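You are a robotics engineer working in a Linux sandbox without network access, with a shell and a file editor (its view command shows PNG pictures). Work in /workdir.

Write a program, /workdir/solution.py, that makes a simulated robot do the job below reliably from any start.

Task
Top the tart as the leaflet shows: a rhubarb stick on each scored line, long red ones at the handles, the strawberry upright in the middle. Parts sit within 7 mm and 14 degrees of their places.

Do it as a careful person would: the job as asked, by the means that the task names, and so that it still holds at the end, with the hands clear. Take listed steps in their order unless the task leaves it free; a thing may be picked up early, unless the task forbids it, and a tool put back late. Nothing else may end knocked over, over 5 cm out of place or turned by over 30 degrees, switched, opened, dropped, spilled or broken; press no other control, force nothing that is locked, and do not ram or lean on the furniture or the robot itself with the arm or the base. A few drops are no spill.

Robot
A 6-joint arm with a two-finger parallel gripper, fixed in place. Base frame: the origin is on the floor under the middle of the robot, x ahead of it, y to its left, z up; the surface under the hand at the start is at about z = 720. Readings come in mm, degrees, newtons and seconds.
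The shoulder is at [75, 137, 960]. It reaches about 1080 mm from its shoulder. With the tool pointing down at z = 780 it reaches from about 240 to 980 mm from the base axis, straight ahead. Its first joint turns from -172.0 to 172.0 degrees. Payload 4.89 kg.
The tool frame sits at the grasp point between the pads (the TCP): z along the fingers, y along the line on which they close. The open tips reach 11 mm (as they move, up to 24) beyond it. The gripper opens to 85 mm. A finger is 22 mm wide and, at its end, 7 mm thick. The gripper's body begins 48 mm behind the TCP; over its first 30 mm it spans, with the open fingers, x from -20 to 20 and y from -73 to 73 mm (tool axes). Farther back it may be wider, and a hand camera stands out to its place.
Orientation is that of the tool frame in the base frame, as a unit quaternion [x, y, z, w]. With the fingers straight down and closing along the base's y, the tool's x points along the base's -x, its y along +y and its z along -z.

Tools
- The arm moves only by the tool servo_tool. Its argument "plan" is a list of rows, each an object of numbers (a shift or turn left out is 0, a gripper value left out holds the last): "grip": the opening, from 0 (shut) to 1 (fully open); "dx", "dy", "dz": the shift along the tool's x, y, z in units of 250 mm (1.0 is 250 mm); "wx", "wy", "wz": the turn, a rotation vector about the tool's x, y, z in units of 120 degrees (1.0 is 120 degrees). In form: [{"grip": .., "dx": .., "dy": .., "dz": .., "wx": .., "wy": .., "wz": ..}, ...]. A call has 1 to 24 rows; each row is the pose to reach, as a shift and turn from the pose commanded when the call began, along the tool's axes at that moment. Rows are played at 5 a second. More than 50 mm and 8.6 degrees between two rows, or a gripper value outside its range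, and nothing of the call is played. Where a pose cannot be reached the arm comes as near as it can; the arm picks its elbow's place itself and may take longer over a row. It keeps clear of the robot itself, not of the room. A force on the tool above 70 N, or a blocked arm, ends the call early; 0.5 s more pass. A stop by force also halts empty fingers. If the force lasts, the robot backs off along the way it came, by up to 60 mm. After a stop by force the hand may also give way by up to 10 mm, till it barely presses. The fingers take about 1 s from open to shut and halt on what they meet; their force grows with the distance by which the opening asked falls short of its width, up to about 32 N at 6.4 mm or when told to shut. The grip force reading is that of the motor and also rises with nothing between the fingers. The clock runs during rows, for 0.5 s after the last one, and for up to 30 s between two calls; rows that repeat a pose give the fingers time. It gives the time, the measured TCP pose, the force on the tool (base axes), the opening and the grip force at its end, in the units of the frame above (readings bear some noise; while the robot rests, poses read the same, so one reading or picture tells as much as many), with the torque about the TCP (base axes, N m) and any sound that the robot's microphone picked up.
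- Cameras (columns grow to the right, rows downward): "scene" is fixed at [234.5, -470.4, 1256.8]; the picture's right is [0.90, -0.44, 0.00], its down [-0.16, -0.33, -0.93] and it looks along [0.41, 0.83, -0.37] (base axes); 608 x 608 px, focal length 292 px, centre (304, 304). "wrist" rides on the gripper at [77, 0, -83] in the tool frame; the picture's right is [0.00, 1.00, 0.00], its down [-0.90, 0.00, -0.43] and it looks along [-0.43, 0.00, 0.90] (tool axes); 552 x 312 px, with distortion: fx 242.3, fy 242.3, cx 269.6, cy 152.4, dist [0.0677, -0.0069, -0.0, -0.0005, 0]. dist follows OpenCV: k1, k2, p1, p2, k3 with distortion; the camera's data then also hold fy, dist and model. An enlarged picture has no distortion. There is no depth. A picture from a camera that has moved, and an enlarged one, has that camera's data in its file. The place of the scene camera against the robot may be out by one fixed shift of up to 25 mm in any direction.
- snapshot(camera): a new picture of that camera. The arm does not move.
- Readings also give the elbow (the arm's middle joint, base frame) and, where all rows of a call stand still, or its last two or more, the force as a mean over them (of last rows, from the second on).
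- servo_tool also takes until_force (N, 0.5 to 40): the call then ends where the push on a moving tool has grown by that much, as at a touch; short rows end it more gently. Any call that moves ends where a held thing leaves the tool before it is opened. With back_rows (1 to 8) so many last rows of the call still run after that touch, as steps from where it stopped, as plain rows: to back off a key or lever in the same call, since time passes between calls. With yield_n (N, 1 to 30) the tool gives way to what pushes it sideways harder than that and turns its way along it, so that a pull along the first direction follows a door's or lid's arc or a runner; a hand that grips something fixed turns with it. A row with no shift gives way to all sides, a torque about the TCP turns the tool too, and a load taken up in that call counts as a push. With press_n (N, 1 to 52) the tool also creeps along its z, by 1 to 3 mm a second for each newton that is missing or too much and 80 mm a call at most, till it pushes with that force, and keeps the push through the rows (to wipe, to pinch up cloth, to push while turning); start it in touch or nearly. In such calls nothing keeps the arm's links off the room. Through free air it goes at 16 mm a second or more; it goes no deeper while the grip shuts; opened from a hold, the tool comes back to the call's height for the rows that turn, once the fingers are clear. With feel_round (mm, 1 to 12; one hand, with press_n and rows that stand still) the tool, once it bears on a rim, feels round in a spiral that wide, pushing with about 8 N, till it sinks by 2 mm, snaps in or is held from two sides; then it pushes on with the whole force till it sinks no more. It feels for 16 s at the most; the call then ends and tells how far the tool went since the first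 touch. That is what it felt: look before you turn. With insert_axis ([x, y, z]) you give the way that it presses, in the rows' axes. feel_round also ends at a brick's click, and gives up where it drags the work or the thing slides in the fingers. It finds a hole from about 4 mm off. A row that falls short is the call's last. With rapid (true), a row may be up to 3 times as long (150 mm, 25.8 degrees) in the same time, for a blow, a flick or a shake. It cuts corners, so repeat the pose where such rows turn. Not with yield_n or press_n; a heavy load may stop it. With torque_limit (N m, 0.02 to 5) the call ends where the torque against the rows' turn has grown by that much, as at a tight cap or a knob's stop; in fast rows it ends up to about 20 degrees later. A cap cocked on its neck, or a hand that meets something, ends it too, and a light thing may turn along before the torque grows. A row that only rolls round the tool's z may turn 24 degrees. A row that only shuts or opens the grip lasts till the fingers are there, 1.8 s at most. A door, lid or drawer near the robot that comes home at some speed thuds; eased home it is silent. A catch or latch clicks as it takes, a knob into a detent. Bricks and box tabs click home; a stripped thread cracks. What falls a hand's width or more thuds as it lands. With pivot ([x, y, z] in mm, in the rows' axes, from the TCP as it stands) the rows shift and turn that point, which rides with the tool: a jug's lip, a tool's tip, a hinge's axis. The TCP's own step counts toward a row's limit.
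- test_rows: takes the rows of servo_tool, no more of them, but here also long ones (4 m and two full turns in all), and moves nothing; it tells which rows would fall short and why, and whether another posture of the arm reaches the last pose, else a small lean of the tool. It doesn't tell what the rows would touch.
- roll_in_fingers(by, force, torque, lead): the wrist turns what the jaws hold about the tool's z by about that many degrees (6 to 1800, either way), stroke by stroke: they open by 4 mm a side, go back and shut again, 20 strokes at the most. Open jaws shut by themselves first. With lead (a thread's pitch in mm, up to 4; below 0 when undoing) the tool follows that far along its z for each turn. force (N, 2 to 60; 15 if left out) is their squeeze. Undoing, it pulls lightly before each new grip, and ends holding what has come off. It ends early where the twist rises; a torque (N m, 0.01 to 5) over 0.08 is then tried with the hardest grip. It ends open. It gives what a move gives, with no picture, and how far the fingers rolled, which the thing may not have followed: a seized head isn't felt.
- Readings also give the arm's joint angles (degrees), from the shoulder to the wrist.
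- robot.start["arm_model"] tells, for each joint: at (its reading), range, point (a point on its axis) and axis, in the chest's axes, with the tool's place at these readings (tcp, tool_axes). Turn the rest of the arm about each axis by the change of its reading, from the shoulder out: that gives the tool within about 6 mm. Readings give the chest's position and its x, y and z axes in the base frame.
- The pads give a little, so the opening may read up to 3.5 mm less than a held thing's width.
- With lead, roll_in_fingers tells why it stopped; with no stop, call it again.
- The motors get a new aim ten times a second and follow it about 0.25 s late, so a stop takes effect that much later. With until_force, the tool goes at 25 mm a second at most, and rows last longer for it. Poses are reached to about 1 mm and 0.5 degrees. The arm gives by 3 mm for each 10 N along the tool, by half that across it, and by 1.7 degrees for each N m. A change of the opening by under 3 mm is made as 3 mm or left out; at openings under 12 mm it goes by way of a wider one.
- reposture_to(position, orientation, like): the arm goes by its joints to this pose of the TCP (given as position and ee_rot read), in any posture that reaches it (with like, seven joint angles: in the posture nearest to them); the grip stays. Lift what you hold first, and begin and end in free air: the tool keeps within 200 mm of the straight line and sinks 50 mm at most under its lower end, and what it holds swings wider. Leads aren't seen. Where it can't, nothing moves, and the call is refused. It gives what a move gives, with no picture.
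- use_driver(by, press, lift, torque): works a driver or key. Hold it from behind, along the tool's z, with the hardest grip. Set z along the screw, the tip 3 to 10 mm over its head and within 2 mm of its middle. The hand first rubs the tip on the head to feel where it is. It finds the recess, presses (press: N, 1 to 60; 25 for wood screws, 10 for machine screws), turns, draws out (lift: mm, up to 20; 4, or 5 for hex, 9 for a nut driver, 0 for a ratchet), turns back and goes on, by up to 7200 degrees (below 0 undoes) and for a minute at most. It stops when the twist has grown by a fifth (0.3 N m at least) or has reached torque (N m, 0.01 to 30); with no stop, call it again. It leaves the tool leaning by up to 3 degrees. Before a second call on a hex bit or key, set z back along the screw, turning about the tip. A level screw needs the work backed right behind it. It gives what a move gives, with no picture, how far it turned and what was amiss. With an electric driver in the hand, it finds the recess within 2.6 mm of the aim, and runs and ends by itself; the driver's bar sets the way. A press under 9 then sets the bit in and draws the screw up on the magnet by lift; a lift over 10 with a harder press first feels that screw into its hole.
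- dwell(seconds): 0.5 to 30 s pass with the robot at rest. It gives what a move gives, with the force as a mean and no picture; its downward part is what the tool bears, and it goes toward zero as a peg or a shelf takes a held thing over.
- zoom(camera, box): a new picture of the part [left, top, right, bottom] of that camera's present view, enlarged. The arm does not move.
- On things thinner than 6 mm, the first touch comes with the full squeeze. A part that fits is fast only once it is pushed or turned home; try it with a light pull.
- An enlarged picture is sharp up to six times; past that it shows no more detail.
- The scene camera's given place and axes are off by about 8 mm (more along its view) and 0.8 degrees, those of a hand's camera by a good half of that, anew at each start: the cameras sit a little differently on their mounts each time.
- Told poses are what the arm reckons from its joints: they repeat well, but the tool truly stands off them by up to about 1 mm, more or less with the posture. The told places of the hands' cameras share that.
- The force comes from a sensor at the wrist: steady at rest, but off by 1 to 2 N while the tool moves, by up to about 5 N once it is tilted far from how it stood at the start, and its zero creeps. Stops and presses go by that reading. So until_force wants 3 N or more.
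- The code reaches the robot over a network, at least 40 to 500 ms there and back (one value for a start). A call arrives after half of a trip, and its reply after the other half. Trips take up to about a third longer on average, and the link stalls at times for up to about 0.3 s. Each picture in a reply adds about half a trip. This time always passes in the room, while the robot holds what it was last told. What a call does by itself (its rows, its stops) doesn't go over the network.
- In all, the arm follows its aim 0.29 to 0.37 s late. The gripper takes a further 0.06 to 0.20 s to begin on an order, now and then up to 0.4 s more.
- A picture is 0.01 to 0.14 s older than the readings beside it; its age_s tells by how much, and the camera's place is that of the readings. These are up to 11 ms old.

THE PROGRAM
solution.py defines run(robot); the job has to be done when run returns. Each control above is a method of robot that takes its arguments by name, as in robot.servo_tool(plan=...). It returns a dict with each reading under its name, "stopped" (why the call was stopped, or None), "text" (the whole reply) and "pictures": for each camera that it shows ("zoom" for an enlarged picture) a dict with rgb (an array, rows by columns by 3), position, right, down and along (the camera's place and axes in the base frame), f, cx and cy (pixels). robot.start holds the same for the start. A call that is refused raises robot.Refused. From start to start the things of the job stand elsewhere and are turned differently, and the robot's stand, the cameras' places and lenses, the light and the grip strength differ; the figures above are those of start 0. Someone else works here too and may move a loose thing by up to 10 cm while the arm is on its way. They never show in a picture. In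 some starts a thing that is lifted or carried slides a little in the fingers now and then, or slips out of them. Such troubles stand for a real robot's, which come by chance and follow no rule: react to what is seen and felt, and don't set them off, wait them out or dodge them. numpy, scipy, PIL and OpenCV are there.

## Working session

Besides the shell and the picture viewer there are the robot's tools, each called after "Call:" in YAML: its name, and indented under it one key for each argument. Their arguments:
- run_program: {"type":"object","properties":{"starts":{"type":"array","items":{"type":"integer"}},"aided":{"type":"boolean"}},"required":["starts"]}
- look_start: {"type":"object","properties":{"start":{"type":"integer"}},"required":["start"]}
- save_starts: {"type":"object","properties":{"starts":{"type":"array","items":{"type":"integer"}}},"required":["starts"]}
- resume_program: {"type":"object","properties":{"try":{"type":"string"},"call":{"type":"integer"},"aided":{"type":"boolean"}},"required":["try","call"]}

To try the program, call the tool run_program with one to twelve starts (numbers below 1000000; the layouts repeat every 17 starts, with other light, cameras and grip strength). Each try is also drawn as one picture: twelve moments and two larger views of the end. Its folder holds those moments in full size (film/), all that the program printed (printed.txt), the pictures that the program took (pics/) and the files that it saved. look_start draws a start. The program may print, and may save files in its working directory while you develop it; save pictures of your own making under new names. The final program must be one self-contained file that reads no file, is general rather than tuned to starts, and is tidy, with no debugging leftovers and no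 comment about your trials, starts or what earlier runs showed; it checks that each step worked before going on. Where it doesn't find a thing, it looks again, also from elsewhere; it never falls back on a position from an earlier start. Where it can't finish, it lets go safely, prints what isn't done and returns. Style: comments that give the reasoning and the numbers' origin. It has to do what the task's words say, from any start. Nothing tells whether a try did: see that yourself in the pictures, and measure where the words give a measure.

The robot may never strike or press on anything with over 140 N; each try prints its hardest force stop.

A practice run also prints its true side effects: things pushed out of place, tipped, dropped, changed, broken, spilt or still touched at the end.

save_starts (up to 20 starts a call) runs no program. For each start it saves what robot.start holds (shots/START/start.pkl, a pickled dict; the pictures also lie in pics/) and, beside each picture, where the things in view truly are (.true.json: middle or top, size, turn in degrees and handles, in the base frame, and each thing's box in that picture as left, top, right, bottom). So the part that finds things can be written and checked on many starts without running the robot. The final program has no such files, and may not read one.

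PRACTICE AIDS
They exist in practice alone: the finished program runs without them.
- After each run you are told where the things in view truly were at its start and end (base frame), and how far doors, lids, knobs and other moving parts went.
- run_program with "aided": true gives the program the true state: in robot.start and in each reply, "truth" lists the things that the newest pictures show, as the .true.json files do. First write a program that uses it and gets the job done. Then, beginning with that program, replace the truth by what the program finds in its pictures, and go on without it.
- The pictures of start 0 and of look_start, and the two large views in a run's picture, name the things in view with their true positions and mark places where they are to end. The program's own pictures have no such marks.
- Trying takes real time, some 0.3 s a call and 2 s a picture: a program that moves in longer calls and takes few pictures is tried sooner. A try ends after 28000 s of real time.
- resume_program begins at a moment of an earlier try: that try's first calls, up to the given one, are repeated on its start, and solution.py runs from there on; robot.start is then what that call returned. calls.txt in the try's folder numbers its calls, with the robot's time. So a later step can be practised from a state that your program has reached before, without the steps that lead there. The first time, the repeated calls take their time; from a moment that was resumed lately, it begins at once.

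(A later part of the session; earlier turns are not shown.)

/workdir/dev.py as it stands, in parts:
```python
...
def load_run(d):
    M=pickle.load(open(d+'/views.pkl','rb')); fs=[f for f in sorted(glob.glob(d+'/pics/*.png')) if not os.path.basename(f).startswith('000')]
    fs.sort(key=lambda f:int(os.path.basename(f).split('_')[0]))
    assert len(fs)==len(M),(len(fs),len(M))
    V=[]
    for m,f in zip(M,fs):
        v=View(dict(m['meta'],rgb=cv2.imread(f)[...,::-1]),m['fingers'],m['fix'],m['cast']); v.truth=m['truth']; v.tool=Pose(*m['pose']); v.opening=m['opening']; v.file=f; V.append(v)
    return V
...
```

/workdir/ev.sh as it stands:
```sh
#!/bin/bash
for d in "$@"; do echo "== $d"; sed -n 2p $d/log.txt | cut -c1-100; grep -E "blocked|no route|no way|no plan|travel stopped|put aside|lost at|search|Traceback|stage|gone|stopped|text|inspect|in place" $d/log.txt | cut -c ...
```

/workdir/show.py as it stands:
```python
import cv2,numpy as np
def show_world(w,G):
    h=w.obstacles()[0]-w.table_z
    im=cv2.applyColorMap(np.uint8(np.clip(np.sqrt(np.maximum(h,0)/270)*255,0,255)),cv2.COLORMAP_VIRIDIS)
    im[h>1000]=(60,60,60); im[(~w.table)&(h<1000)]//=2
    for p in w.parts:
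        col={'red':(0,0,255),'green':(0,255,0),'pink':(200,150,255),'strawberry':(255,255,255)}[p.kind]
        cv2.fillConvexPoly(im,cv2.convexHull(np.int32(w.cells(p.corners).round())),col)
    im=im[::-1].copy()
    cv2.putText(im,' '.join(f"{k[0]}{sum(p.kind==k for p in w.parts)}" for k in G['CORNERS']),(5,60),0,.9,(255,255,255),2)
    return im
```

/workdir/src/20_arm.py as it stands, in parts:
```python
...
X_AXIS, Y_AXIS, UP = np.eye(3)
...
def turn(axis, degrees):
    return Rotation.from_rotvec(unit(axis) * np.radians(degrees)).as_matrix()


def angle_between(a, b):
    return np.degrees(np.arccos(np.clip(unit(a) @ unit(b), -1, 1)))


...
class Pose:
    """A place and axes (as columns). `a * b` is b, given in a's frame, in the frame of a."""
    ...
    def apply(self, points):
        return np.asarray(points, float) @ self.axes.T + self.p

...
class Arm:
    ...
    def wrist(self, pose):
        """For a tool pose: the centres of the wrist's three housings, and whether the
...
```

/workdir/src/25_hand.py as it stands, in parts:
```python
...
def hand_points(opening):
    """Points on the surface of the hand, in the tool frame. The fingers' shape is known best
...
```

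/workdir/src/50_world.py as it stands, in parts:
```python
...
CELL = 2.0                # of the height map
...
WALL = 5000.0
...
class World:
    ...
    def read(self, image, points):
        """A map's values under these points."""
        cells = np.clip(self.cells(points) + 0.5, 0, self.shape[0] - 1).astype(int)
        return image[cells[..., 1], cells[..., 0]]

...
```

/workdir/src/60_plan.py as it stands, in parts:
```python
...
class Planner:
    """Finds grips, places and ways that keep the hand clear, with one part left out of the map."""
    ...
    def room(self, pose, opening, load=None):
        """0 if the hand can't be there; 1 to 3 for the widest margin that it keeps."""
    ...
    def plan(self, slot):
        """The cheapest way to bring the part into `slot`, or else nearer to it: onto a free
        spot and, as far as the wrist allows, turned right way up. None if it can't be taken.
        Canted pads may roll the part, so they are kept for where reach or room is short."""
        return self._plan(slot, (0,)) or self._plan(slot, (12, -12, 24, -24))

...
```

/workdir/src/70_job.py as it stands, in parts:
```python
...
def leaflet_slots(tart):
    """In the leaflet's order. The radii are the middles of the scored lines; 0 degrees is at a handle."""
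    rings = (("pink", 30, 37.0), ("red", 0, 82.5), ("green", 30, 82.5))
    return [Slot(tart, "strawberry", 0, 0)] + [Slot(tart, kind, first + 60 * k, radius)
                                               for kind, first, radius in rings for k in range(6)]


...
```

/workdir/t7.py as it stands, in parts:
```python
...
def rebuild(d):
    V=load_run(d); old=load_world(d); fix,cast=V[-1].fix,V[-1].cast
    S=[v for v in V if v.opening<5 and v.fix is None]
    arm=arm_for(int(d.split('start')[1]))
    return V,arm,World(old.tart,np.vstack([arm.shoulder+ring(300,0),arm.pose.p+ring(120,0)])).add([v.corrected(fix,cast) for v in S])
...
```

```bash
cd /workdir && cat src/50_world.py src/60_plan.py
```

```text
# --------------------------------------------------------------------------- the table and what stands on it

NOMINAL_TABLE = 720.0     # measured anew once the tart is in view
CELL = 2.0                # of the height map
MAP_HALF = 800.0
BOARD_HEIGHT = 8.0
CLUTTER_HEIGHT = 260.0    # taken for whatever no picture sees past; the leaflet, the tallest thing, is 230
WALL = 5000.0


def convex(points, shape):
    mask = np.zeros(shape, np.uint8)
    cv2.fillConvexPoly(mask, np.round(cv2.convexHull(np.float32(points)) * 16).astype(np.int32), 1, shift=4)
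    return mask > 0


def grown(mask, mm):
    """A map's mask with its edge moved out by `mm`, or in if that is negative."""
    change = cv2.dilate if mm > 0 else cv2.erode
    return change(mask.astype(np.uint8), disc(abs(mm) / CELL)) > 0


def opened(mask, mm):
    return grown(grown(mask, -mm), mm)


class World:
    """A height map of the work place, made from survey pictures, and the list of parts.

    The room is convex, so no wall can stand within the hull of the table top and the places
    where the robot has been; everything beyond that hull counts as wall."""

    def __init__(self, tart, open_air):
        self.tart, self.open_air = tart, open_air
        self.table_z = tart.p[2] - FILLING_DEPTH
        self.origin = tart.p[:2] - MAP_HALF
        self.grid = level_grid(tart.p, MAP_HALF, CELL, self.table_z)
        self.shape = self.grid.shape[:2]
        self.radius = np.linalg.norm((self.grid - tart.p)[..., :2], axis=-1)
        self.views, self.parts = [], []
        self.footprints = np.zeros(self.shape, bool)      # wherever a part has been seen

    def add(self, views, with_parts=True):
        """Makes the map anew with these further pictures, and lists the parts in them."""
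        self.views += views
        in_tart_frame = self.tart.inverse().apply(self.grid)
        dish = self.radius < CRUST_RADII[1] + 2
        handles = (np.abs(in_tart_frame[..., 0]) < 147) & (np.abs(in_tart_frame[..., 1]) < 29)
        blue = self._find_table(dish)
        white = self._find_boards()
        self.floor = np.float32(self.table_z + BOARD_HEIGHT * self.boards)
        self.floor[handles] = self.tart.p[2] + 9
        self.floor[dish] = self.tart.p[2] + CRUST_HEIGHT * (self.radius[dish] > CRUST_RADII[0])
        self.near_edge = ~grown(self.table, -30)
        self.near_table = grown(self.table, 20) & (self.radius < 620)

        for view in views if with_parts else ():
            self.merge(self.spot(view))
        for part in self.parts:
            self.footprints |= convex(self.cells(part.corners), self.shape)
        # The margin round the dish and the parts takes in their shadows.
        self.known = grown(np.any(blue, 0) & self.table, 2) | self.boards | grown(dish | handles | self.footprints, 12)

        # Whatever else is on the table is no taller than the lowest line of sight that passes over it.
        clutter = np.float32(CLUTTER_HEIGHT * opened(self.table & ~self.known, 4))
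        for view, b, w in zip(self.views, blue, white):
            floor_seen = grown(b & self.table | w, -2).astype(np.uint8)
            for height in np.arange(12, CLUTTER_HEIGHT, 4):
                shrink = 1 - height / (view.position[2] - self.table_z)
                if shrink > 0.1:
                    to_height = np.c_[np.eye(2) * shrink, self.cells(view.position) * (1 - shrink)]
                    passes = cv2.warpAffine(floor_seen, to_height, self.shape[::-1], flags=cv2.INTER_NEAREST) > 0
                    clutter[passes] = np.minimum(clutter[passes], height)

        # The skirting keeps the table's edge 17 mm off a wall, and the hull errs outward by some 4 mm.
        free = cv2.findNonZero((grown(self.table, 12) | self.footprints).astype(np.uint8))
        room = convex(np.vstack([cv2.convexHull(free)[:, 0], self.cells(self.open_air)]), self.shape)
        self.fixed = np.float32(np.where(room, np.where(clutter > 0, self.table_z + clutter, 0), WALL))
        self._fixed_with_margins = [cv2.dilate(self.fixed, disc(mm / CELL)) + up for mm, up in ((0, 2), (10, 8), (24, 20))]
        return self

    def _find_table(self, dish):
        """Sets self.table, the hull of the top, and returns the bare top that each view sees."""
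        def joined_to_dish(mask, gap):
            _, pieces = cv2.connectedComponents((grown(mask, gap / 2) | dish).astype(np.uint8))
            return mask & (pieces == pieces[dish][0]) | dish

        blue = [view.sample(table_pixels(view), self.grid) > 0.5 for view in self.views]
        looked = np.sum([view.sample(view.clear, self.grid) > 0.5 for view in self.views], 0)
        agreed = opened(np.sum(blue, 0) > 0.55 * looked, 4)
        top = joined_to_dish(agreed, 16)
        # The room's floor mirrors the sky in places. That is cut off along the table's front
        # edge, which is the longest straight piece of the outline on the robot's side.
        edge = self.grid[top & ~grown(top, -2)] - self.tart.p
        lines = []
        for yaw in bearing(self.tart.p - self.open_air.mean(0)) + np.arange(-45, 45, 0.25):
            counts, limits = np.histogram(edge @ heading(yaw), np.arange(-600, -140, 2))
            counts = counts[1:] + counts[:-1]
            lines.append((counts.max(), yaw, limits[counts.argmax()]))
        count, yaw, front = max(lines)
        if count * CELL > 350 and len(self.views) > 1:
            # Behind that edge, pieces of the top may be parted by the length of a stick.
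            top = joined_to_dish(agreed & ((self.grid - self.tart.p) @ heading(yaw) > front), 70)
        self.table = convex(cv2.findNonZero(top.astype(np.uint8)), self.shape)
        return blue

    def _find_boards(self):
        """Sets self.boards, the white rectangles beside the dish, and returns what each view sees of them."""
        views, grid = self.views, self.grid + BOARD_HEIGHT * UP
        white = [view.sample(white_pixels(view), grid) > 0.5 for view in views]
        blue = [view.sample(table_pixels(view), grid) > 0.5 for view in views]
        looked = np.sum([view.sample(view.clear, grid) > 0.5 for view in views], 0)
        whiter = np.sum(white, 0) > np.maximum(0.5 * looked, np.sum(blue, 0))
        whiter = opened(whiter & grown(self.table, -4) & (self.radius > 135), 10)
        self.boards = np.zeros(self.shape, bool)
        for outline in cv2.findContours(whiter.astype(np.uint8), cv2.RETR_EXTERNAL, cv2.CHAIN_APPROX_NONE)[0]:
            rectangle = cv2.minAreaRect(outline)
            area = convex(cv2.boxPoints(rectangle), self.shape)
            # With parts on it a board is four fifths white, the printed leaflet half at most.
            if min(rectangle[1]) * CELL > 120 and whiter[area].mean() > 0.65 and self.radius[area].min() < 300:
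                self.boards |= area
        return [w & self.boards for w in white]

    def facing(self, roughly):
        """The bearing across the table that is nearest to `roughly`. The edges of table, boards and
        leaflet all run square to it, so four times their angle is the same for them all."""
        total = 0
        for view in self.views:
            dy, dx = np.gradient(cv2.GaussianBlur(view.sample(table_pixels(view), self.grid), (0, 0), 2.5))
            slopes = (dx + 1j * dy)[grown(view.sample(view.clear, self.grid) > 0.99, -16) & (self.radius < 450)]
            total += np.sum(np.abs(slopes) ** 2 * np.exp(4j * np.angle(slopes)))
        return roughly + wrap(np.degrees(np.angle(total)) / 4 - roughly, 90)

    def cells(self, points):
        return (np.asarray(points)[..., :2] - self.origin) / CELL

    def read(self, image, points):
        """A map's values under these points."""
        cells = np.clip(self.cells(points) + 0.5, 0, self.shape[0] - 1).astype(int)
        return image[cells[..., 1], cells[..., 0]]

    def level(self, point):
        return float(self.read(self.floor, point))

    def spot(self, view):
        """The parts in a picture. Printed ones and other red things have no table, board or filling round them."""
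        rows, columns = np.mgrid[:view.height, :view.width]
        under = view.on_plane(np.stack([columns, rows], -1), self.table_z + BOARD_HEIGHT)
        ground = (table_pixels(view) | white_pixels(view) & self.read(self.boards, under)
                  | self.read(self.radius < 140, under))
        others = (skin(view, "pink") > 0) | (skin(view, "green") > 0) | ~view.clear
        parts = []
        for part in spot_parts(view, self.level, [part for part in self.parts if part.placed]):
            around = part.pose.p + ring(SIZE[part.kind][0] / 2 + 10, 0, 36)[None]
            share = view.sample(ground & ~others, around).sum() / max(view.sample(~others, around).sum(), 1)
            if share > 0.35 and self.read(self.near_table, part.pose.p):
                parts.append(part)
        return parts

    def merge(self, spotted):
        """Adds parts to the list. Of two that lie on the same spot, the better fit stays."""
        for new in spotted:
            rivals = [old for old in self.parts if old.overlaps(new)]
            if all(old.quality < new.quality for old in rivals):
                self.parts = [old for old in self.parts if old not in rivals] + [new]

    def observe(self, view):
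        """Brings the list of loose parts up to date with a newer picture."""
        spotted = self.spot(view)
        for old in [part for part in self.parts if not part.placed]:
            same = [new for new in spotted if old.overlaps(new) and (old.kind == "green") == (new.kind == "green")]
            if same:
                new = max(same, key=lambda part: part.quality)
                spotted.remove(new)
                if new.quality > min(old.quality - 0.1, 0.7):
                    old.kind, old.pose, old.quality = new.kind, new.pose, new.quality
            elif in_full_view(view, old.kind, old.pose) and cover(view, old.kind, old.pose) < 0.4:
                self.parts.remove(old)
        self.parts += [new for new in spotted if not any(old.overlaps(new) for old in self.parts)]

    def free_spots(self, without, count=3):
        """Places on a board or the table with level, empty ground round them, far from anything tall."""
        heights = self.obstacles(without)[0]
        level = cv2.morphologyEx(heights, cv2.MORPH_GRADIENT, disc(1)) == 0
        free = level & self.table & self.known & (self.radius > 150) & (heights < self.table_z + BOARD_HEIGHT + 2)
        room, headroom = (CELL * cv2.distanceTransform(mask.astype(np.uint8), cv2.DIST_L2, 5) for mask in (free, self.fixed == 0))
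        score = np.where(room > 30, np.minimum(room, 48) + 0.15 * np.minimum(headroom, 160) - 0.03 * self.radius, -np.inf)
        spots = []
        while len(spots) < count and np.isfinite(score.max()):
            spot = self.grid.reshape(-1, 3)[score.argmax()]
            spots.append(np.r_[spot[:2], self.level(spot)])
            score[np.linalg.norm(self.grid - spot, axis=-1) < 90] = -np.inf
        return spots

    def ground(self, without):
        """The height map of the table, the boards, the tart and all parts but one."""
        heights = self.floor.copy()
        for part in self.parts:
            if part is not without:
                footprint = convex(self.cells(part.corners), self.shape)
                heights[footprint] = np.maximum(heights[footprint], part.corners[:, 2].max())
        return heights

    def obstacles(self, without=None):
        """Three height maps of all but one part, with ever wider margins."""
        ground = self.ground(without)
        return [np.maximum(fixed, cv2.dilate(ground, disc(mm / CELL)) + up)
                for fixed, (mm, up) in zip(self._fixed_with_margins, ((0, 0.8), (4, 0.8), (12, 10)))]

    def fit(self, part, views):
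        """Fits the part to close pictures of it. Returns the share of its outline that fits, its
        pose, and the log odds by which its roll beats any other.

        On even ground it can only lie flat, and most lie right way up, so other poses have to
        fit clearly better. One picture can't tell a tilt from a change of place."""
        kind, ground = part.kind, self.ground(part)
        levels = {self.level(part.pose.p), *self.read(self.floor, part.corners)}
        around = part.surroundings(5)
        uneven = np.ptp(self.read(ground, around)) > 3 or not self.read(self.table, around).all()
        lowest, highest = cv2.erode(ground, disc(2)), cv2.dilate(ground, disc(2))

        def flat(axes, place, favour):
            sight = views[0].position - place
            for level in levels:
                start = resting(kind, axes, np.r_[place[:2], level])
                start.p[:2] += sight[:2] * (start.p[2] - place[2]) / sight[2]      # stay on the line of sight
                yield favour, *fit_outline(views, kind, start, FLAT)

        def merit(trial):
            # It can neither be sunk into the ground nor float above it.
            favour, score, pose = trial
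            points = pose.apply(np.vstack([CORNERS[kind] * [share, 1, 1] for share in (1, 0.7, 0.4, 0.1)]))
            sunk = (self.read(lowest, points) - points[:, 2]).max()
            afloat = (points[:, 2] - self.read(highest, points)).min()
            return score + favour - 0.04 * np.clip(max(sunk, afloat) - 1.5, 0, 8)

        upright = turn(UP, bearing(part.pose.axes[:, 0]))
        trials = list(flat(upright, part.pose.p, 0.05))
        if max(score for _, score, _ in trials) < 0.88:
            # Toppled, or on end. A stick on end looks like a piece of one that lies, so that fits too easily.
            tipped, favour = (turn(X_AXIS, BERRY_FLANK), -0.05) if kind == "strawberry" else (turn(Y_AXIS, 90), -0.2)
            for yaw in range(0, 360, 45 if kind == "strawberry" else 90):
                trials += flat(turn(UP, yaw) @ tipped, part.pose.p, favour)
            if len(views) > 1 and uneven:
                nearest = max(trials, key=merit)[2]
                trials += [(-0.02, *fit_outline(views, kind, Pose(nearest.p, nearest.axes @ turn(Y_AXIS, pitch)), FREE))
                           for pitch in (0, -30, 30)]
        _, score, pose = max(trials, key=merit)
        if kind == "strawberry" or abs(pose.axes[2, 0]) > 0.9:
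            return score, pose, np.inf

        axis, roll, certainty = find_roll(views, kind, pose, uneven)
        rest = min(RESTING_ROLLS, key=lambda rest: abs(wrap(rest - roll)))
        off = abs(wrap(rest - roll))                  # one picture may misjudge the roll by 15 degrees
        level = turn(UP, bearing(axis.axes[:, 0])) @ turn(X_AXIS, rest if off < 20 else roll)
        trials = list(flat(level, pose.p, 0.05 * (off < 10)))
        if len(views) > 1 and (uneven or off >= 10):
            start = Pose(pose.p, axis.axes @ turn(X_AXIS, roll))
            trials.append((0, *fit_outline(views, kind, start, (20, 20, 20, 0.03, 40, 40), start.axes)))
        return *max(trials, key=merit)[1:], certainty
# --------------------------------------------------------------------------- planning

BERRY_WIDTH = 27.0    # as the pads read it
STAND_OFF = 42.0      # above a grip or a place: clears the 29 mm strawberry

# (roll, cost) for setting a part down on a free spot. The hand can turn a part by about 100 degrees
# in one grip. Let go at a tilt, a stick falls flat from up to 50 degrees, the strawberry from 36.
STICK_STOPS = ((0, 8), (15, 9), (-15, 9), (30, 10), (-30, 10), (87, 16), (-102, 16), (-177, 24))
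BERRY_STOPS = ((0, 8), (12, 9), (24, 10), (BERRY_FLANK, 16))


class Grip:
    """One way of taking a part: the tool's pose, the width between the pads, the opening
    with which the fingers come, and the direction from which they come."""

    def __init__(self, part, tool, width, opening, down, cost):
        self.tool, self.width, self.opening, self.cost = tool, width, opening, cost
        self.above = tool.shifted(-STAND_OFF * down)
        self.in_hand = tool.inverse() * part.pose


def grips(part, cants):
    """Grips by the sides, by the ends, or by back and underside, with the tool leaning about the
    line on which the fingers close, and the pads canted against the part by each of `cants`.
    Deep, centred, upright and untried ones cost least."""
    axes, berry = part.pose.axes, part.kind == "strawberry"
    middle = part.pose.apply([0, 0, -5 * berry])      # where it is widest
    if not berry:
        ways = [sign * axis for axis in axes.T for sign in (1, -1)]
    elif axes[2, 2] > 0.9:
        ways = [heading(yaw) for yaw in range(0, 360, 30)]
    else:
        ways = [sign * unit(np.cross(UP, axes[:, 2])) for sign in (1, -1)]
    for closing, cant in product(ways, cants):
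        if abs(closing[2]) > 0.6:
            continue
        down = unit(closing * closing[2] - UP)
        upright = np.column_stack([np.cross(closing, down), closing, down]) @ turn(X_AXIS, cant)
        square = np.degrees(np.arctan2(-axes[:, 2] @ upright[:, 0], -axes[:, 2] @ upright[:, 2]))
        width = BERRY_WIDTH if berry else np.ptp(part.corners @ upright[:, 1])
        # How far the tips go past the part's middle, and how far the pads sit off it sideways.
        if berry:
            depths, offsets, slacks = (4.5, 3), (0, -4, 4), (20, 10)
        elif abs(closing @ axes[:, 0]) > 0.9:
            depths, offsets, slacks = (5.8, 3, 0.5, -2), (0, -4, 4), (12, 7)
        else:
            far = SIZE[part.kind][0] / 2 - 9
            depths, offsets, slacks = (5.8, 3.6, 1.5), (0, -far / 2, far / 2, -far, far), (12, 7)
        for pitch in {*range(-60, 61, 10), round(float(np.clip(square, -60, 60)), 1)}:
            tool = upright @ turn(Y_AXIS, pitch)
            lean = angle_between(tool[:, 2], -UP)
            failures = sum(angle_of(tool @ failed.T) < 15 for failed in part.failed_grips)
            for depth, offset, slack in product(depths, offsets, slacks):
                place = middle + tool @ [offset, 0, depth - tip_reach(width)]
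                cost = (0.03 * lean + 0.2 * (depths[0] - depth) + 0.08 * abs(offset) + 0.15 * (slacks[0] - slack)
                        + 2.5 * failures)
                yield Grip(part, Pose(place, tool), width, width + slack, upright[:, 2], cost + 0.05 * abs(cant))


class Plan:
    """A grip, and the pose in which the part is then set down: in its slot, or on a free spot."""

    def __init__(self, grip, goal, final, cost):
        self.grip, self.goal, self.final, self.cost = grip, goal, final, cost


class Planner:
    """Finds grips, places and ways that keep the hand clear, with one part left out of the map."""

    def __init__(self, arm, world, part=None):
        self.arm, self.world, self.part = arm, world, part
        self.maps = world.obstacles(part)

    def room(self, pose, opening, load=None):
        """0 if the hand can't be there; 1 to 3 for the widest margin that it keeps."""
        housings, reachable = self.arm.wrist(pose)
        if not reachable:
            return 0
        points = hand_points(round(opening)) if load is None else np.vstack([hand_points(round(opening)), load])
        points = np.vstack([pose.apply(points), *(housings[:, None] + WRIST_BALL)])
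        for margins, heights in enumerate(self.maps):
            if (self.world.read(heights, points) > points[:, 2]).any():
                return margins
        return 3

    def _cramp(self, tool, above, *openings):
        """The cost of working at this pose for want of room."""
        least = 3
        for pose, opening in [(tool, opening) for opening in openings] + [(above, openings[0])]:
            least = min(least, self.room(pose, opening))
            if not least:
                return np.inf
        return 1.2 * (least == 1)

    def _roll(self, a, b):
        return 0.002 * abs(self.arm.swing_and_roll(a)[1] - self.arm.swing_and_roll(b)[1])

    def plan(self, slot):
        """The cheapest way to bring the part into `slot`, or else nearer to it: onto a free
        spot and, as far as the wrist allows, turned right way up. None if it can't be taken.
        Canted pads may roll the part, so they are kept for where reach or room is short."""
        return self._plan(slot, (0,)) or self._plan(slot, (12, -12, 24, -24))

    def _plan(self, slot, cants):
        part, berry = self.part, self.part.kind == "strawberry"
        spots = self.world.free_spots(part)
        aims = []                                   # (cost, in its slot, poses that differ only in place and yaw)
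        if slot is not None:
            yaws = range(0, 360, 30 if berry else 180)
            aims.append((0, True, [Pose(slot.p, turn(UP, yaw) @ slot.axes) for yaw in yaws]))
        tilt = angle_between(part.pose.axes[:, 2], UP)
        for roll, cost in BERRY_STOPS if berry else STICK_STOPS:
            # Nothing is gained by putting it back as it was.
            useful = [spot for spot in spots if abs(roll) < tilt - 30 or np.linalg.norm(spot - part.pose.p) > 45]
            poses = [resting(part.kind, turn(UP, yaw) @ turn(X_AXIS, roll), spot)
                     for spot in useful for yaw in range(0, 360, 30)]
            aims += [(cost, False, poses)] * bool(poses)

        options = []
        for grip in grips(part, cants):
            to_tool, tip = grip.in_hand.inverse(), finger_sections(grip.width)[0]
            tips = to_tool.apply(np.vstack([section_corners(tip, 1), section_corners(tip, -1)]))
            for cost, final, poses in aims:
                lean = angle_between(poses[0].axes @ to_tool.axes[:, 2], -UP)
                lowest = (tips @ poses[0].axes.T)[:, 2].min() - (CORNERS[part.kind] @ poses[0].axes.T)[:, 2].min()
                # On the tart there is room for the fingers only at a stick's sides.
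                by_the_sides = berry or abs(to_tool.axes[1, 1]) > 0.95
                if lean < (32 if final and not berry else 62) and lowest > 1 and (by_the_sides or not final):
                    options.append((grip.cost + cost + 0.04 * lean, grip, final, poses))
        options.sort(key=lambda option: option[0])

        best, at_pick = Plan(None, None, False, np.inf), {}
        for cost, grip, final, poses in options:
            if cost > best.cost - 0.05:
                break
            if grip not in at_pick:
                at_pick[grip] = self._cramp(grip.tool, grip.above, grip.opening, grip.width)
                if np.isfinite(at_pick[grip]):
                    at_pick[grip] += self._roll(self.arm.aim, grip.tool)
            cost += at_pick[grip]
            for goal in poses if cost < best.cost else ():
                tool = goal * grip.in_hand.inverse()
                total = cost + self._roll(grip.tool, tool)
                if total < best.cost:
                    total += self._cramp(tool, tool.shifted(STAND_OFF * UP), grip.width + 7, grip.width)
                if total < best.cost:
                    best = Plan(grip, goal, final, total)
        return best if best.grip else None

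    def route(self, goal, opening, load=None):
        """A way to `goal` with as much room as can be had: straight, or by poses above the two
        ends, nearer to the robot, or nearer to the tart, over which the air is free. It is a list
        of (poses, cramped), or None if there is no way."""
        start, hub = self.arm.aim, self.world.tart.p + 200 * UP
        hemmed_in = self.room(start, opening, load) < 2       # the map errs on the tight side, so it may feel its way out

        def exits(pose):
            inward = (hub - pose.p) * [1, 1, 0]
            raised = pose.shifted(35 * UP)
            aside = [[pose.shifted(inward * min(1, mm / max(np.linalg.norm(inward), 1)) + 35 * UP)] for mm in (40, 130)]
            high = pose.at_height(max(raised.p[2], self.world.table_z + CLUTTER_HEIGHT + 60))
            nearer = raised.shifted(80 * UP - 130 * heading(self.arm.azimuth(pose.p)))
            return [[], [raised], *aside, [raised, Pose(hub, pose.axes)], [raised, nearer], [high]]

        @lru_cache(maxsize=None)
        def leg(a, b):
            cost, least = 0.0, 3
            for pose in self.arm.line(a, b, step=12, step_angle=4):
                room = self.room(pose, opening, load)
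                if room == 0 and not (hemmed_in and np.linalg.norm(pose.p - start.p) < 55 and pose.p[2] > start.p[2] - 15):
                    return np.inf, None
                cost += (30, 5, 0.7, 0)[room]
                least = min(least, room)
                if load is not None:                    # what slips out here could fall off the table
                    cost += 1.5 * self.world.read(self.world.near_edge, pose.apply(load.mean(0)))
            path = self.arm.line(a, b, step=(5, 5, 22, 40)[least], step_angle=(3, 3, 6, 7.5)[least])
            return cost + len(path), (path, least < 2)

        best = (np.inf, None)
        for out, back in product(exits(start), exits(goal)):
            stops = [start, *out, *back[::-1], goal]
            if sum(np.linalg.norm(a.p - b.p) / 40 + 1 for a, b in zip(stops, stops[1:])) < best[0]:
                costs, legs = zip(*(leg(a, b) for a, b in zip(stops, stops[1:])))
                if sum(costs) < best[0]:
                    best = (sum(costs), legs)
        return best[1]
```

```bash
cd /workdir && ./ev.sh runs/029_*; python3 - <<'E'
from PIL import Image
import glob
fs=sorted(glob.glob('runs/029_*/film.png'))
ims=[Image.open(f).crop((640,600,1280,1000)) for f in fs]
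W=Image.new('RGB',(640*3,800))
for i,im in enumerate(ims): W.paste(im,(640*(i%3),400*(i//3)))
W.save('tmp/a.png'); print(fs)
E
ls runs/029_start48 runs/029_start48/film
```

```text
== runs/029_start28
[48s c29 v14] parts {'strawberry': 1, 'pink': 6, 'red': 6, 'green': 6}
[151s c77 v28]   plan stage 12.7 w 32 44 lean 40 in hand [-0.   0.  25.4] goal [285.  573.2 736.7] y120 p0 r0
[374s c184 v59]   plan stage 10.2 w 50 62 lean 10 in hand [ 4.   0.  15.1] goal [459.  287.2 728.7] y30 p0 r0
[378s c185 v59]   blocked on the way down [0.9 0.4 4.5] [-0.4, -0.9, 1.0]
[463s c223 v70]   plan stage 12.0 w 50 62 lean 20 in hand [ 4.  -0.  20.4] goal [459.  287.2 728.7] y30 p0 r0
[583s c282 v88]   plan stage 9.6 w 50 62 lean 10 in hand [-4.  -0.  17.9] goal [459.  287.2 728.7] y60 p0 r0
[678s c323 v98]   travel stopped [167.1 651.1 808.8] [0.5, 0.0, 1.2]
[678s c323 v98]   no way there
[680s c324 v98]   travel stopped [167.1 651.6 808.4] [2.3, -1.8, 1.4]
[680s c324 v98]   no way there
[689s c328 v99]   plan stage 10.4 w 50 62 lean 11 in hand [ 0.   0.  20.4] goal [459.  287.2 728.7] y-150 p0 r0
[727s c343 v102]   stopped: stopped in row 7: the held thing left the tool; the commanded pose is now the measured one [243.1, 563.5, 791.3]
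[727s c343 v102]   travel stopped [243.1 563.5 791.3] [1.0, -0.5, 0.1]
[727s c343 v102]   lost at [243.1 563.5 791.3] 13.1
[775s c362 v109]   plan stage 9.8 w 50 57 lean 10 in hand [ 4.   0.  15.1] goal [459.  287.2 728.7] y-150 p0 r0
[821s c384 v114] inspect
== runs/029_start30
[48s c29 v14] parts {'strawberry': 1, 'pink': 6, 'red': 6, 'green': 6}
[104s c53 v20]   plan stage 21.4 w 32 44 lean 40 in hand [ 0.   0.  25.4] goal [412.1 395.4 728. ] y60 p0 r-102
[130s c65 v23]   plan stage 13.9 w 32 44 lean 30 in hand [ 0.  -0.  22.9] goal [228.1 675.4 738.8] y-150 p0 r30
[215s c106 v35]   plan stage 11.9 w 32 44 lean 18 in hand [ 4.  -0.  17.6] goal [264.1 571.4 729.8] y0 p0 r-15
[469s c224 v70]   plan stage 9.3 w 50 62 lean 10 in hand [ 0.   0.  17.9] goal [264.1 571.4 728.2] y60 p0 r0
[526s c249 v77]   plan stage 10.8 w 50 62 lean 22 in hand [-0.   0.  20.4] goal [264.1 571.4 728.2] y0 p0 r0
[699s c329 v100]   plan stage 11.9 w 50 62 lean 13 in hand [-4.   0.  17.9] goal [264.1 571.4 730.1] y-30 p0 r-15
[766s c359 v108]   plan stage 12.3 w 50 62 lean 31 in hand [-0.   0.  20.4] goal [438.1 391.4 730.1] y-120 p0 r15
[871s c399 v118]   plan stage 20.5 w 50 62 lean 60 in hand [-4.   0.  20.4] goal [264.1 571.4 729.2] y-150 p0 r-102
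[899s c412 v121]   plan stage 13.1 w 50 62 lean 30 in hand [ 0.   0.  17.9] goal [264.1 571.4 731.4] y-150 p0 r-30
[944s c433 v126] inspect
== runs/029_start44
[56s c29 v14] parts {'strawberry': 1, 'pink': 6, 'red': 6, 'green': 6}
[154s c67 v24]   plan stage 20.8 w 32 44 lean 20 in hand [-4.   0.  25.4] goal [370.5 468.5 728.1] y-90 p0 r-102
[185s c79 v27]   plan stage 13.6 w 32 44 lean 30 in hand [ 0.   0.  22.9] goal [370.5 468.5 730.9] y-90 p0 r-30
[479s c201 v63]   plan stage 9.3 w 50 62 lean 10 in hand [ 0.  -0.  17.9] goal [370.5 468.5 728.3] y60 p0 r0
[574s c240 v74]   plan stage 21.6 w 50 62 lean 40 in hand [-0.   0.  22.9] goal [370.5 468.5 729.4] y60 p0 r87
[613s c255 v77]   plan stage 12.2 w 50 62 lean 10 in hand [-4.   0.  15.1] goal [370.5 468.5 730.2] y90 p0 r15
[776s c324 v97]   plan stage 10.0 w 50 62 lean 20 in hand [ 0.   0.  17.9] goal [370.5 468.5 728.3] y30 p0 r0
[893s c373 v110] inspect
== runs/029_start48
[56s c29 v14] parts {'strawberry': 1, 'pink': 6, 'red': 6, 'green': 6}
[210s c97 v36]   plan stage 11.0 w 32 44 lean 30 in hand [-4.   0.  20.4] goal [387.9 287.8 727.9] y30 p0 r0
[640s c275 v88]   plan stage 10.0 w 50 62 lean 20 in hand [-0.   0.  17.9] goal [229.9 445.8 727.9] y60 p0 r0
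[729s c309 v96]   plan stage 14.7 w 19 31 lean 51 in hand [-8.   0.  22.7] goal [387.9 287.8 727.9] y-60 p0 r0
[820s c346 v105] inspect
== runs/029_start50
[48s c29 v14] parts {'strawberry': 1, 'pink': 6, 'red': 6, 'green': 6}
[193s c100 v36]   plan stage 10.2 w 32 44 lean 10 in hand [ 4.   0.  17.6] goal [458.8 285.9 727.4] y30 p0 r0
[404s c204 v67]   plan stage 9.3 w 50 62 lean 10 in hand [ 0.   0.  17.9] goal [458.8 285.9 727.4] y60 p0 r0
[632s c312 v99]   plan stage 10.2 w 50 62 lean 22 in hand [ 4.   0.  17.9] goal [458.8 285.9 727.4] y30 p0 r0
[680s c333 v104] inspect
== runs/029_start54
[53s c29 v14] parts {'strawberry': 1, 'pink': 6, 'red': 6, 'green': 6}
[164s c78 v28]   plan stage 10.2 w 32 44 lean 10 in hand [ 4.   0.  17.6] goal [494.1 322.5 728.8] y30 p0 r0
[420s c196 v63]   plan stage 9.6 w 50 62 lean 10 in hand [-4.  -0.  17.9] goal [494.1 322.5 728.8] y60 p0 r0
[567s c262 v82]   plan stage 11.4 w 50 62 lean 1 in hand [ 0.   0.  20.4] goal [382.1 670.5 736.8] y150 p0 r0
[601s c275 v85]   plan stage 9.6 w 50 62 lean 10 in hand [-4.  -0.  17.9] goal [494.1 322.5 728.8] y30 p0 r0
[719s c328 v100]   plan stage 22.0 w 50 62 lean 60 in hand [-4.   0.  22.9] goal [494.1 322.5 730. ] y30 p0 r87
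[750s c341 v103]   plan stage 12.2 w 50 62 lean 60 in hand [-4.   0.  17.9] goal [494.1 322.5 730.8] y30 p0 r15
[805s c364 v108] inspect
['runs/029_start28/film.png', 'runs/029_start30/film.png', 'runs/029_start44/film.png', 'runs/029_start48/film.png', 'runs/029_start50/film.png', 'runs/029_start54/film.png']
runs/029_start48:
calls.txt
film
film.png
log.txt
pics
printed.txt
solution.py
views.pkl
world.pkl.gz

runs/029_start48/film:
00_0s.png
01_24s.png
02_82s.png
03_105s.png
04_134s.png
05_198s.png
06_252s.png
07_357s.png
08_445s.png
09_557s.png
10_768s.png
11_826s.png
```

View /workdir/tmp/a.png

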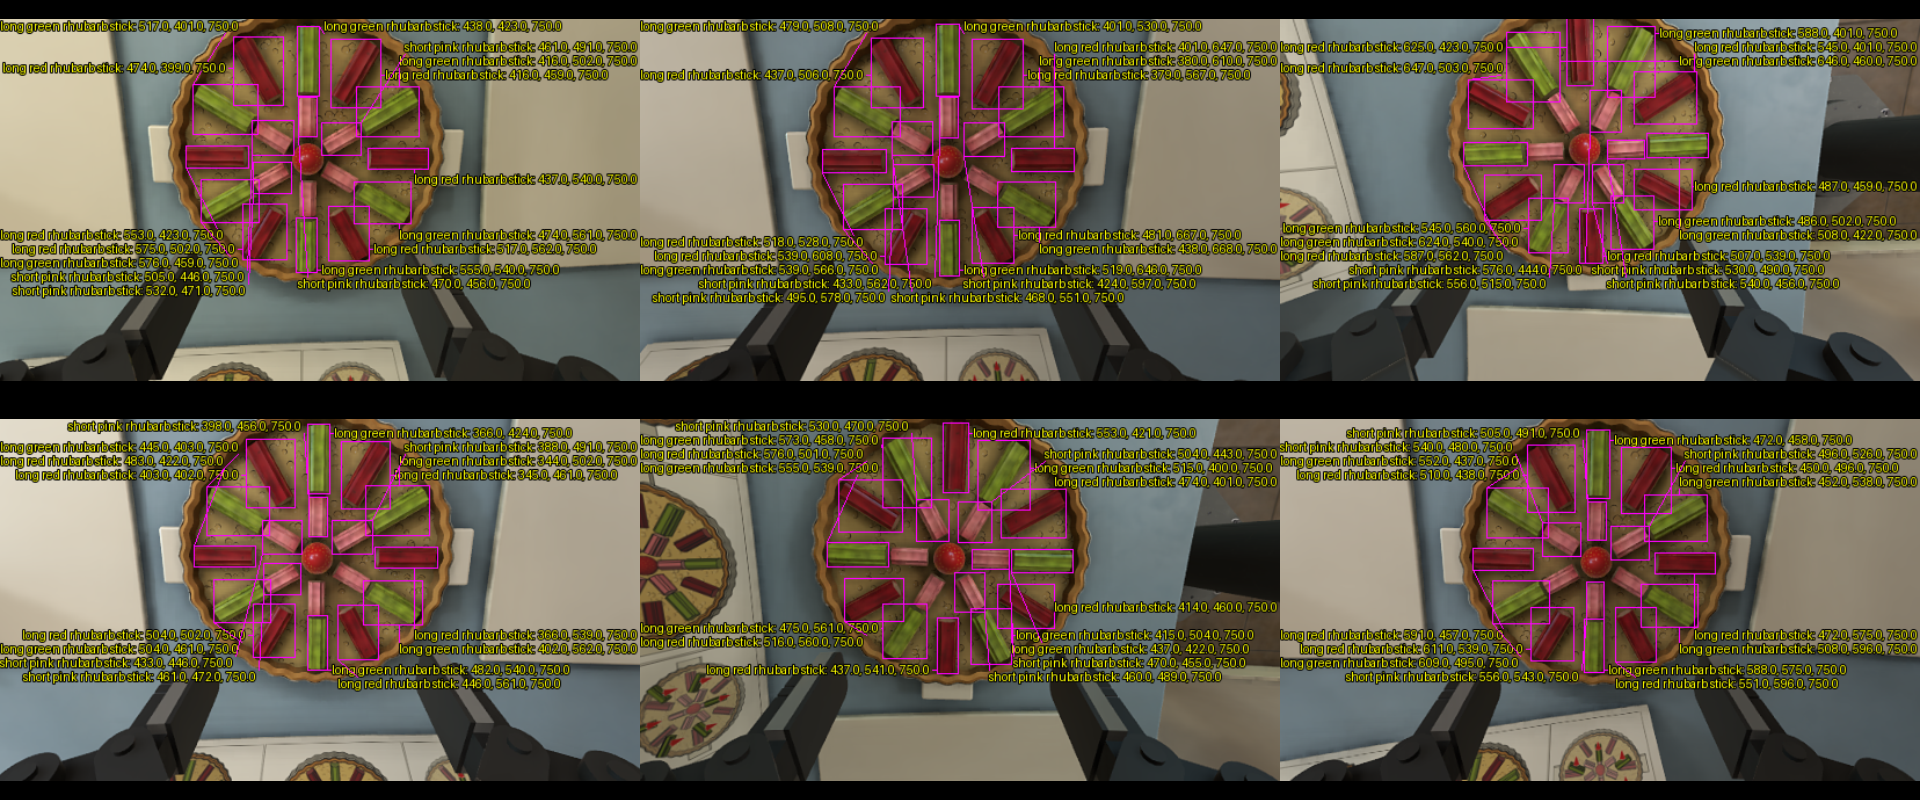

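```bash
cd /workdir && sed -n '/^\[66[0-9]s/,/^\[730s/p' runs/029_start28/log.txt | cut -c1-220 | head -50; sed -n 318,330p runs/029_start28/calls.txt | cut -c1-300; cat dev.py | head -60
```

```text
[662s c318 v97]   check green 210 0.91 off [0.8 0.1] | TRUE d[ 0.8 -0.2 -0.7] dyaw -0 tilt 0
[662s c318 v97] slot green 270 try 1 part green [152.8 655.4 728.7] 0.88
[667s c320 v98]   fit green 1 0.59 [156.2 652.8 736.7] y-149 p-0 r0 | TRUE d[-1.2  1.2 -3.7] dyaw -4 tilt 16 cert 4.0 cover [0.9]
[675s c322 v98]   cramped 12
[678s c323 v98]   travel stopped [167.1 651.1 808.8] [0.5, 0.0, 1.2]
[678s c323 v98]   no way there
[678s c323 v98]   cramped 4
[680s c324 v98]   travel stopped [167.1 651.6 808.4] [2.3, -1.8, 1.4]
[680s c324 v98]   no way there
[689s c328 v99]   fit green 2 0.79 [154.5 655.5 731.7] y-151 p-4 r15 | TRUE d[ 0.5 -1.5  1.3] dyaw -2 tilt 16 cert 12.2 cover [0.94, 0.97]
[689s c328 v99]   plan stage 10.4 w 50 62 lean 11 in hand [ 0.   0.  20.4] goal [459.  287.2 728.7] y-150 p0 r0
[695s c330 v99]   gripped 49.1 11.7 width 50.0 [0.7, 0.1, 2.4] off [ 1.  -0.4  1.2]
[704s c335 v100] slot green 270 try 2 part green [138.6 570.  728.7] 0.88
[715s c337 v101]   fit green 1 0.89 [140.  571.1 736.7] y14 p0 r0 | TRUE d[-0.   0.9 -0.7] dyaw -0 tilt 0 cert 15.0 cover [0.95]
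[717s c339 v102]   fit green 2 0.88 [139.9 571.6 735.6] y14 p0 r-0 | TRUE d[0.1 0.4 0.4] dyaw -0 tilt 0 cert 31.6 cover [0.95, 0.89]
[717s c339 v102]   plan final 0.7 w 19 31 lean 0 in hand [ 0.   0.  20.6] goal [553.4 539.5 750.7] y-135 p0 r0
[723s c341 v102]   gripped 18.0 13.6 width 18.6 [0.3, 0.5, 0.1] off [ 0.5 -0.5  1.2]
[727s c343 v102]   stopped: stopped in row 7: the held thing left the tool; the commanded pose is now the measured one [243.1, 563.5, 791.3]
[727s c343 v102]   travel stopped [243.1 563.5 791.3] [1.0, -0.5, 0.1]
[727s c343 v102]   lost at [243.1 563.5 791.3] 13.1
[731s c345 v103] slot green 270 try 3 part green [207.  564.9 736.7] 0.86
[743s c347 v104]   fit green 1 0.85 [205.9 564.9 736.7] y-10 p-0 r0 | TRUE d[ 0.1  0.1 -0.7] dyaw -0 tilt 0 cert 17.7 cover [0.94]
[745s c349 v105]   fit green 2 0.71 [205.6 565.  736.7] y-10 p-0 r-0 | TRUE d[ 0.4 -0.  -0.7] dyaw -0 tilt 0 cert 36.4 cover [0.93, 0.84]
[745s c349 v105]   plan final 0.6 w 19 31 lean 0 in hand [ 0.   0.  20.6] goal [553.4 539.5 750.7] y45 p0 r0
[751s c351 v105]   gripped 18.0 14.0 width 18.6 [0.6, -0.4, -0.2] off [0.5 0.3 0.9]
[756s c354 v106]   in hand 0.75 [1.4 0.  0.2] [0.  0.4 0. ] | TRUE d[0.3 0.4 1.1] dyaw 0 tilt 0
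[761s c355 v106]   touch [ 0.6 -0.7  0.8]
[764s c358 v107]   check green 270 0.85 off [1.7 0.2] | TRUE d[ 0.  -0.1 -0.7] dyaw -0 tilt 0
[764s c358 v107] slot green 330 try 1 part green [153.9 658.3 728.7] 0.86
[771s c360 v108]   fit green 1 0.95 [152.5 658.7 728.7] y-136 p-0 r0 | TRUE d[ 0.5  0.3 -0.7] dyaw -0 tilt 0 cert 8.4 cover [0.98]
[775s c362 v109]   fit green 2 0.88 [152.8 658.8 728.7] y-136 p-0 r0 | TRUE d[ 0.2  0.2 -0.7] dyaw -0 tilt 0 cert 16.7 cover [0.97, 0.96]
[775s c362 v109]   plan stage 9.8 w 50 57 lean 10 in hand [ 4.   0.  15.1] goal [459.  287.2 728.7] y-150 p0 r0
[782s c365 v109]   gripped 48.8 12.2 width 50.0 [0.7, -0.6, 0.7] off [ 0.7 -1.2  0.9]
[788s c368 v110]   in hand 0.44 [-3.9  0.   0.2] [-0.  0. -0.] | TRUE d[-0.  -0.7  0.9] dyaw -0 tilt 0
[792s c369 v110]   touch [ 0.5 -1.   1.4]
[795s c371 v110] slot green 330 try 2 part green [459.  287.2 728.7] 0.82
[800s c373 v111]   fit green 1 0.69 [460.2 285.1 728.7] y-151 p0 r0 | TRUE d[ 0.8 -1.1 -0.7] dyaw 1 tilt 0 cert 12.2 cover [0.87]
[802s c375 v112]   fit green 2 0.67 [460.2 284.3 728.7] y-150 p0 r-0 | TRUE d[ 0.8 -0.3 -0.7] dyaw -0 tilt 0 cert 24.2 cover [0.85, 0.9]
[802s c375 v112]   plan final 0.6 w 19 31 lean 0 in hand [ 0.  -0.  20.6] goal [473.7 560.9 750.7] y-75 p0 r0
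[808s c377 v112]   gripped 18.0 14.8 width 18.6 [0.7, 0.2, -0.2] off [ 0.1  0.  -0.2]
[814s c380 v113]   in hand 0.69 [ 1.2 -0.   0.1] [-0.   0.3 -0. ] | TRUE d[0.4 0.1 1. ] dyaw 0 tilt 2
[818s c381 v113]   touch [ 0.5 -0.9  0.5]
[821s c384 v114]   check green 330 0.91 off [0.2 0.1] | TRUE d[ 0.4 -0.1 -0.7] dyaw 0 tilt 0
[821s c384 v114] inspect
[825s c387 v116]   check strawberry 0 0.91 off [1.2 0. ] 
[825s c387 v116]   check pink 330 0.89 off [2.2 0. ] | TRUE ?
[825s c387 v116]   check red 300 0.67 off [1.7 0.7] | TRUE d[-0.9  0.4 -0.7] dyaw -1 tilt 0
[825s c387 v116]   check red 0 0.87 off [0.7 0.2] | TRUE d[ 0.1  1.1 -0.7] dyaw -0 tilt 0
[825s c387 v116]   check pink 270 0.88 off [1.5 0.2] | TRUE ?
[825s c387 v116]   check green 330 0.88 off [0.4 0.1] | TRUE d[-0.1  0.1 -0.7] dyaw 0 tilt 0
318 662.2 s zoom
319 667.0 s servo_tool
320 667.0 s zoom
321 670.0 s servo_tool
322 674.9 s servo_tool
323 677.7 s servo_tool
324 679.6 s servo_tool
325 681.8 s servo_tool
326 687.0 s servo_tool
327 688.6 s servo_tool
328 688.8 s zoom
329 693.6 s servo_tool
330 695.1 s servo_tool
import glob,json,pickle,time,sys,os
for f in sorted(glob.glob('/workdir/src/[0-8]*.py')): exec(compile(open(f).read(),f,'exec'))
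def load(f):
    j=json.load(open(f[:-4]+'.json')); j['rgb']=cv2.imread(f)[...,::-1]; return View(j)
np.set_printoptions(precision=2,suppress=True,linewidth=160)
from show import show_world
def load_run(d):
    M=pickle.load(open(d+'/views.pkl','rb')); fs=[f for f in sorted(glob.glob(d+'/pics/*.png')) if not os.path.basename(f).startswith('000')]
    fs.sort(key=lambda f:int(os.path.basename(f).split('_')[0]))
    assert len(fs)==len(M),(len(fs),len(M))
    V=[]
    for m,f in zip(M,fs):
        v=View(dict(m['meta'],rgb=cv2.imread(f)[...,::-1]),m['fingers'],m['fix'],m['cast']); v.truth=m['truth']; v.tool=Pose(*m['pose']); v.opening=m['opening']; v.file=f; V.append(v)
    return V
def draw(v,kind,pose,col=(0,255,255),im=None):
    im=v.rgb.copy() if im is None else im
    cv2.polylines(im,[np.round(silhouette(v,kind,pose)[1]*16).astype('i4')],True,col,1,cv2.LINE_AA,4); return im
def tile(I,cols,out='tmp/a.png',rgb=True):
    h=max(i.shape[0] for i in I);w=max(i.shape[1] for i in I); M=np.zeros(((len(I)+cols-1)//cols*h,cols*w,3),np.uint8)
    for k,i in enumerate(I): M[k//cols*h:k//cols*h+i.shape[0],k%cols*w:k%cols*w+i.shape[1]]=i
    cv2.imwrite(out,M[...,::-1] if rgb else M)
def desc(p): return f"{p.p.round(1)} yaw {bearing(p.axes[:,0]):.1f} pitch {np.degrees(np.arcsin(p.axes[2,0])):.1f} roll {np.degrees(np.arctan2(p.axes[2,1],p.axes[2,2])):.0f}"
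def kind_of(n): return next((k for k in CORNERS if k in n),None)
def things(t): return t['things'] if isinstance(t,dict) else (t or [])
def log(*a): print(*a)
_desc=lambda p: f"{p.p.round(1)} y{bearing(p.axes[:,0]):.0f} p{np.degrees(np.arcsin(np.clip(p.axes[2,0],-1,1))):.0f} r{np.degrees(np.arctan2(p.axes[2,1],p.axes[2,2])):.0f}"
def _distinct(T):
    out = []
    for t in T:
        if all(angle_between(t[2].axes[:, 2], o[2].axes[:, 2]) > 12 for o in out): out.append(t)
    return out
def load_world(d):
    import gzip
    D=pickle.load(gzip.open(d+'/world.pkl.gz')); w=World.__new__(World); w.__dict__.update(D)
    w.tart=Pose(*D['tart']); w.parts=[Part(k,Pose(p,a),q) for k,p,a,q in D['parts']]; w.grid=level_grid(w.tart.p,MAP_HALF,CELL,w.table_z); return w
```

```bash
cd /workdir && cat t7.py; python3 t7.py runs/029_start28; ls runs/029_start28/film; python3 - <<'E'
from dev import *
V=load_run('runs/029_start28')
for i in (97,98): print(V[i].tool.p, V[i].tool.axes.round(2), V[i].opening, V[i].file)
E
```

```text
from dev import *
class R: pass
def arm_for(start):
    r=R(); r.start=pickle.load(open(f'shots/{start}/start.pkl','rb')); return Arm(r)
def rebuild(d):
    V=load_run(d); old=load_world(d); fix,cast=V[-1].fix,V[-1].cast
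    S=[v for v in V if v.opening<5 and v.fix is None]
    arm=arm_for(int(d.split('start')[1]))
    return V,arm,World(old.tart,np.vstack([arm.shoulder+ring(300,0),arm.pose.p+ring(120,0)])).add([v.corrected(fix,cast) for v in S])
if __name__=='__main__':
    V,arm,w=rebuild(sys.argv[1]); cv2.imwrite('tmp/a.png',show_world(w,globals()))
00_0s.png
01_33s.png
02_89s.png
03_113s.png
04_146s.png
05_189s.png
06_264s.png
07_337s.png
08_419s.png
09_523s.png
10_731s.png
11_825s.png
[251.65 685.   814.94] [[-0.15 -0.99  0.  ]
 [-0.99  0.15  0.  ]
 [-0.   -0.   -1.  ]] 61.9 runs/029_start28/pics/364_zoom.png
[154.21 653.81 794.25] [[ 0.51 -0.85 -0.08]
 [-0.84 -0.52  0.14]
 [-0.17 -0.01 -0.99]] 61.9 runs/029_start28/pics/372_zoom.png
```

View /workdir/tmp/a.png

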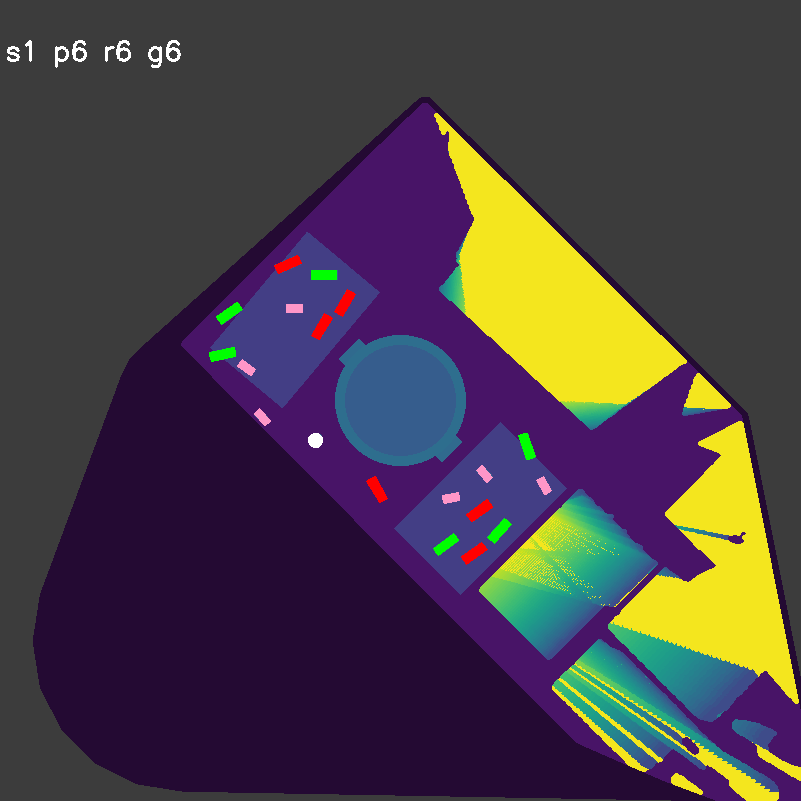

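```bash
cd /workdir && cat > t13.py <<'E'
from t7 import *
V,arm,w=rebuild('runs/029_start28')
arm.aim=arm.pose=V[97].tool
part=min(w.parts,key=lambda p:np.linalg.norm(p.pose.p-[156,652,736]))
part.pose=Pose([156.2,652.8,736.7],turn(UP,-149))
w.parts=[p for p in w.parts if p is part or (p.kind=='green' and p.pose.p[0]<150)]
slot=[s for s in leaflet_slots(w.tart) if s.kind=='green' and s.angle==270][0]
pl=Planner(arm,w,part); plan=pl.plan(slot.pose)
g=plan.grip
print(plan.final,plan.cost,g.width,g.opening,g.tool.p,g.above.p,g.tool.axes.round(2), 'lean',angle_between(g.tool.axes[:,2],-UP))
dist=ndimage.distance_transform_edt(w.fixed<WALL)*CELL
for pose in (g.above,Pose([167.1,651.1,808.8],g.above.axes)):
    H=hand_points(round(g.opening)); P=pose.apply(H); d=w.read(dist,P); o=np.argsort(d)[:6]
    print(pose.p,[(H[i].round(0).tolist(),round(d[i])) for i in o])
    hs=arm.wrist(pose)[0]; print('housings',hs.round(0),w.read(dist,hs))
    print(pl.room(pose,g.opening))
E
python3 t13.py
```

```text
True 4.531681333794964 18.592499999999916 30.592499999999916 [158.15 653.97 756.65] [158.15 653.97 798.65] [[ 0.74  0.52 -0.43]
 [ 0.45 -0.86 -0.26]
 [-0.5   0.   -0.87]] lean 29.999999999999993
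[158.15 653.97 798.65] [([-23.0, -73.0, -48.0], 2), ([-23.0, -74.0, -63.0], 2), ([-23.0, -74.0, -56.0], 2), ([-24.0, -75.0, -70.0], 3), ([-12.0, -74.0, -56.0], 4), ([-12.0, -75.0, -70.0], 4)]
housings [[ 262.  716. 1008.]
 [ 222.  636. 1052.]
 [ 343.  577. 1052.]] [ 93.51 129.63 252.74]
1
[167.1 651.1 808.8] [([-23.0, -73.0, -48.0], 10), ([-23.0, -74.0, -56.0], 10), ([-23.0, -74.0, -63.0], 10), ([-24.0, -75.0, -70.0], 10), ([-11.0, -73.0, -48.0], 11), ([-12.0, -75.0, -70.0], 12)]
housings [[ 271.  713. 1018.]
 [ 230.  633. 1062.]
 [ 350.  573. 1062.]] [103.25 136.24 259.67]
1
```

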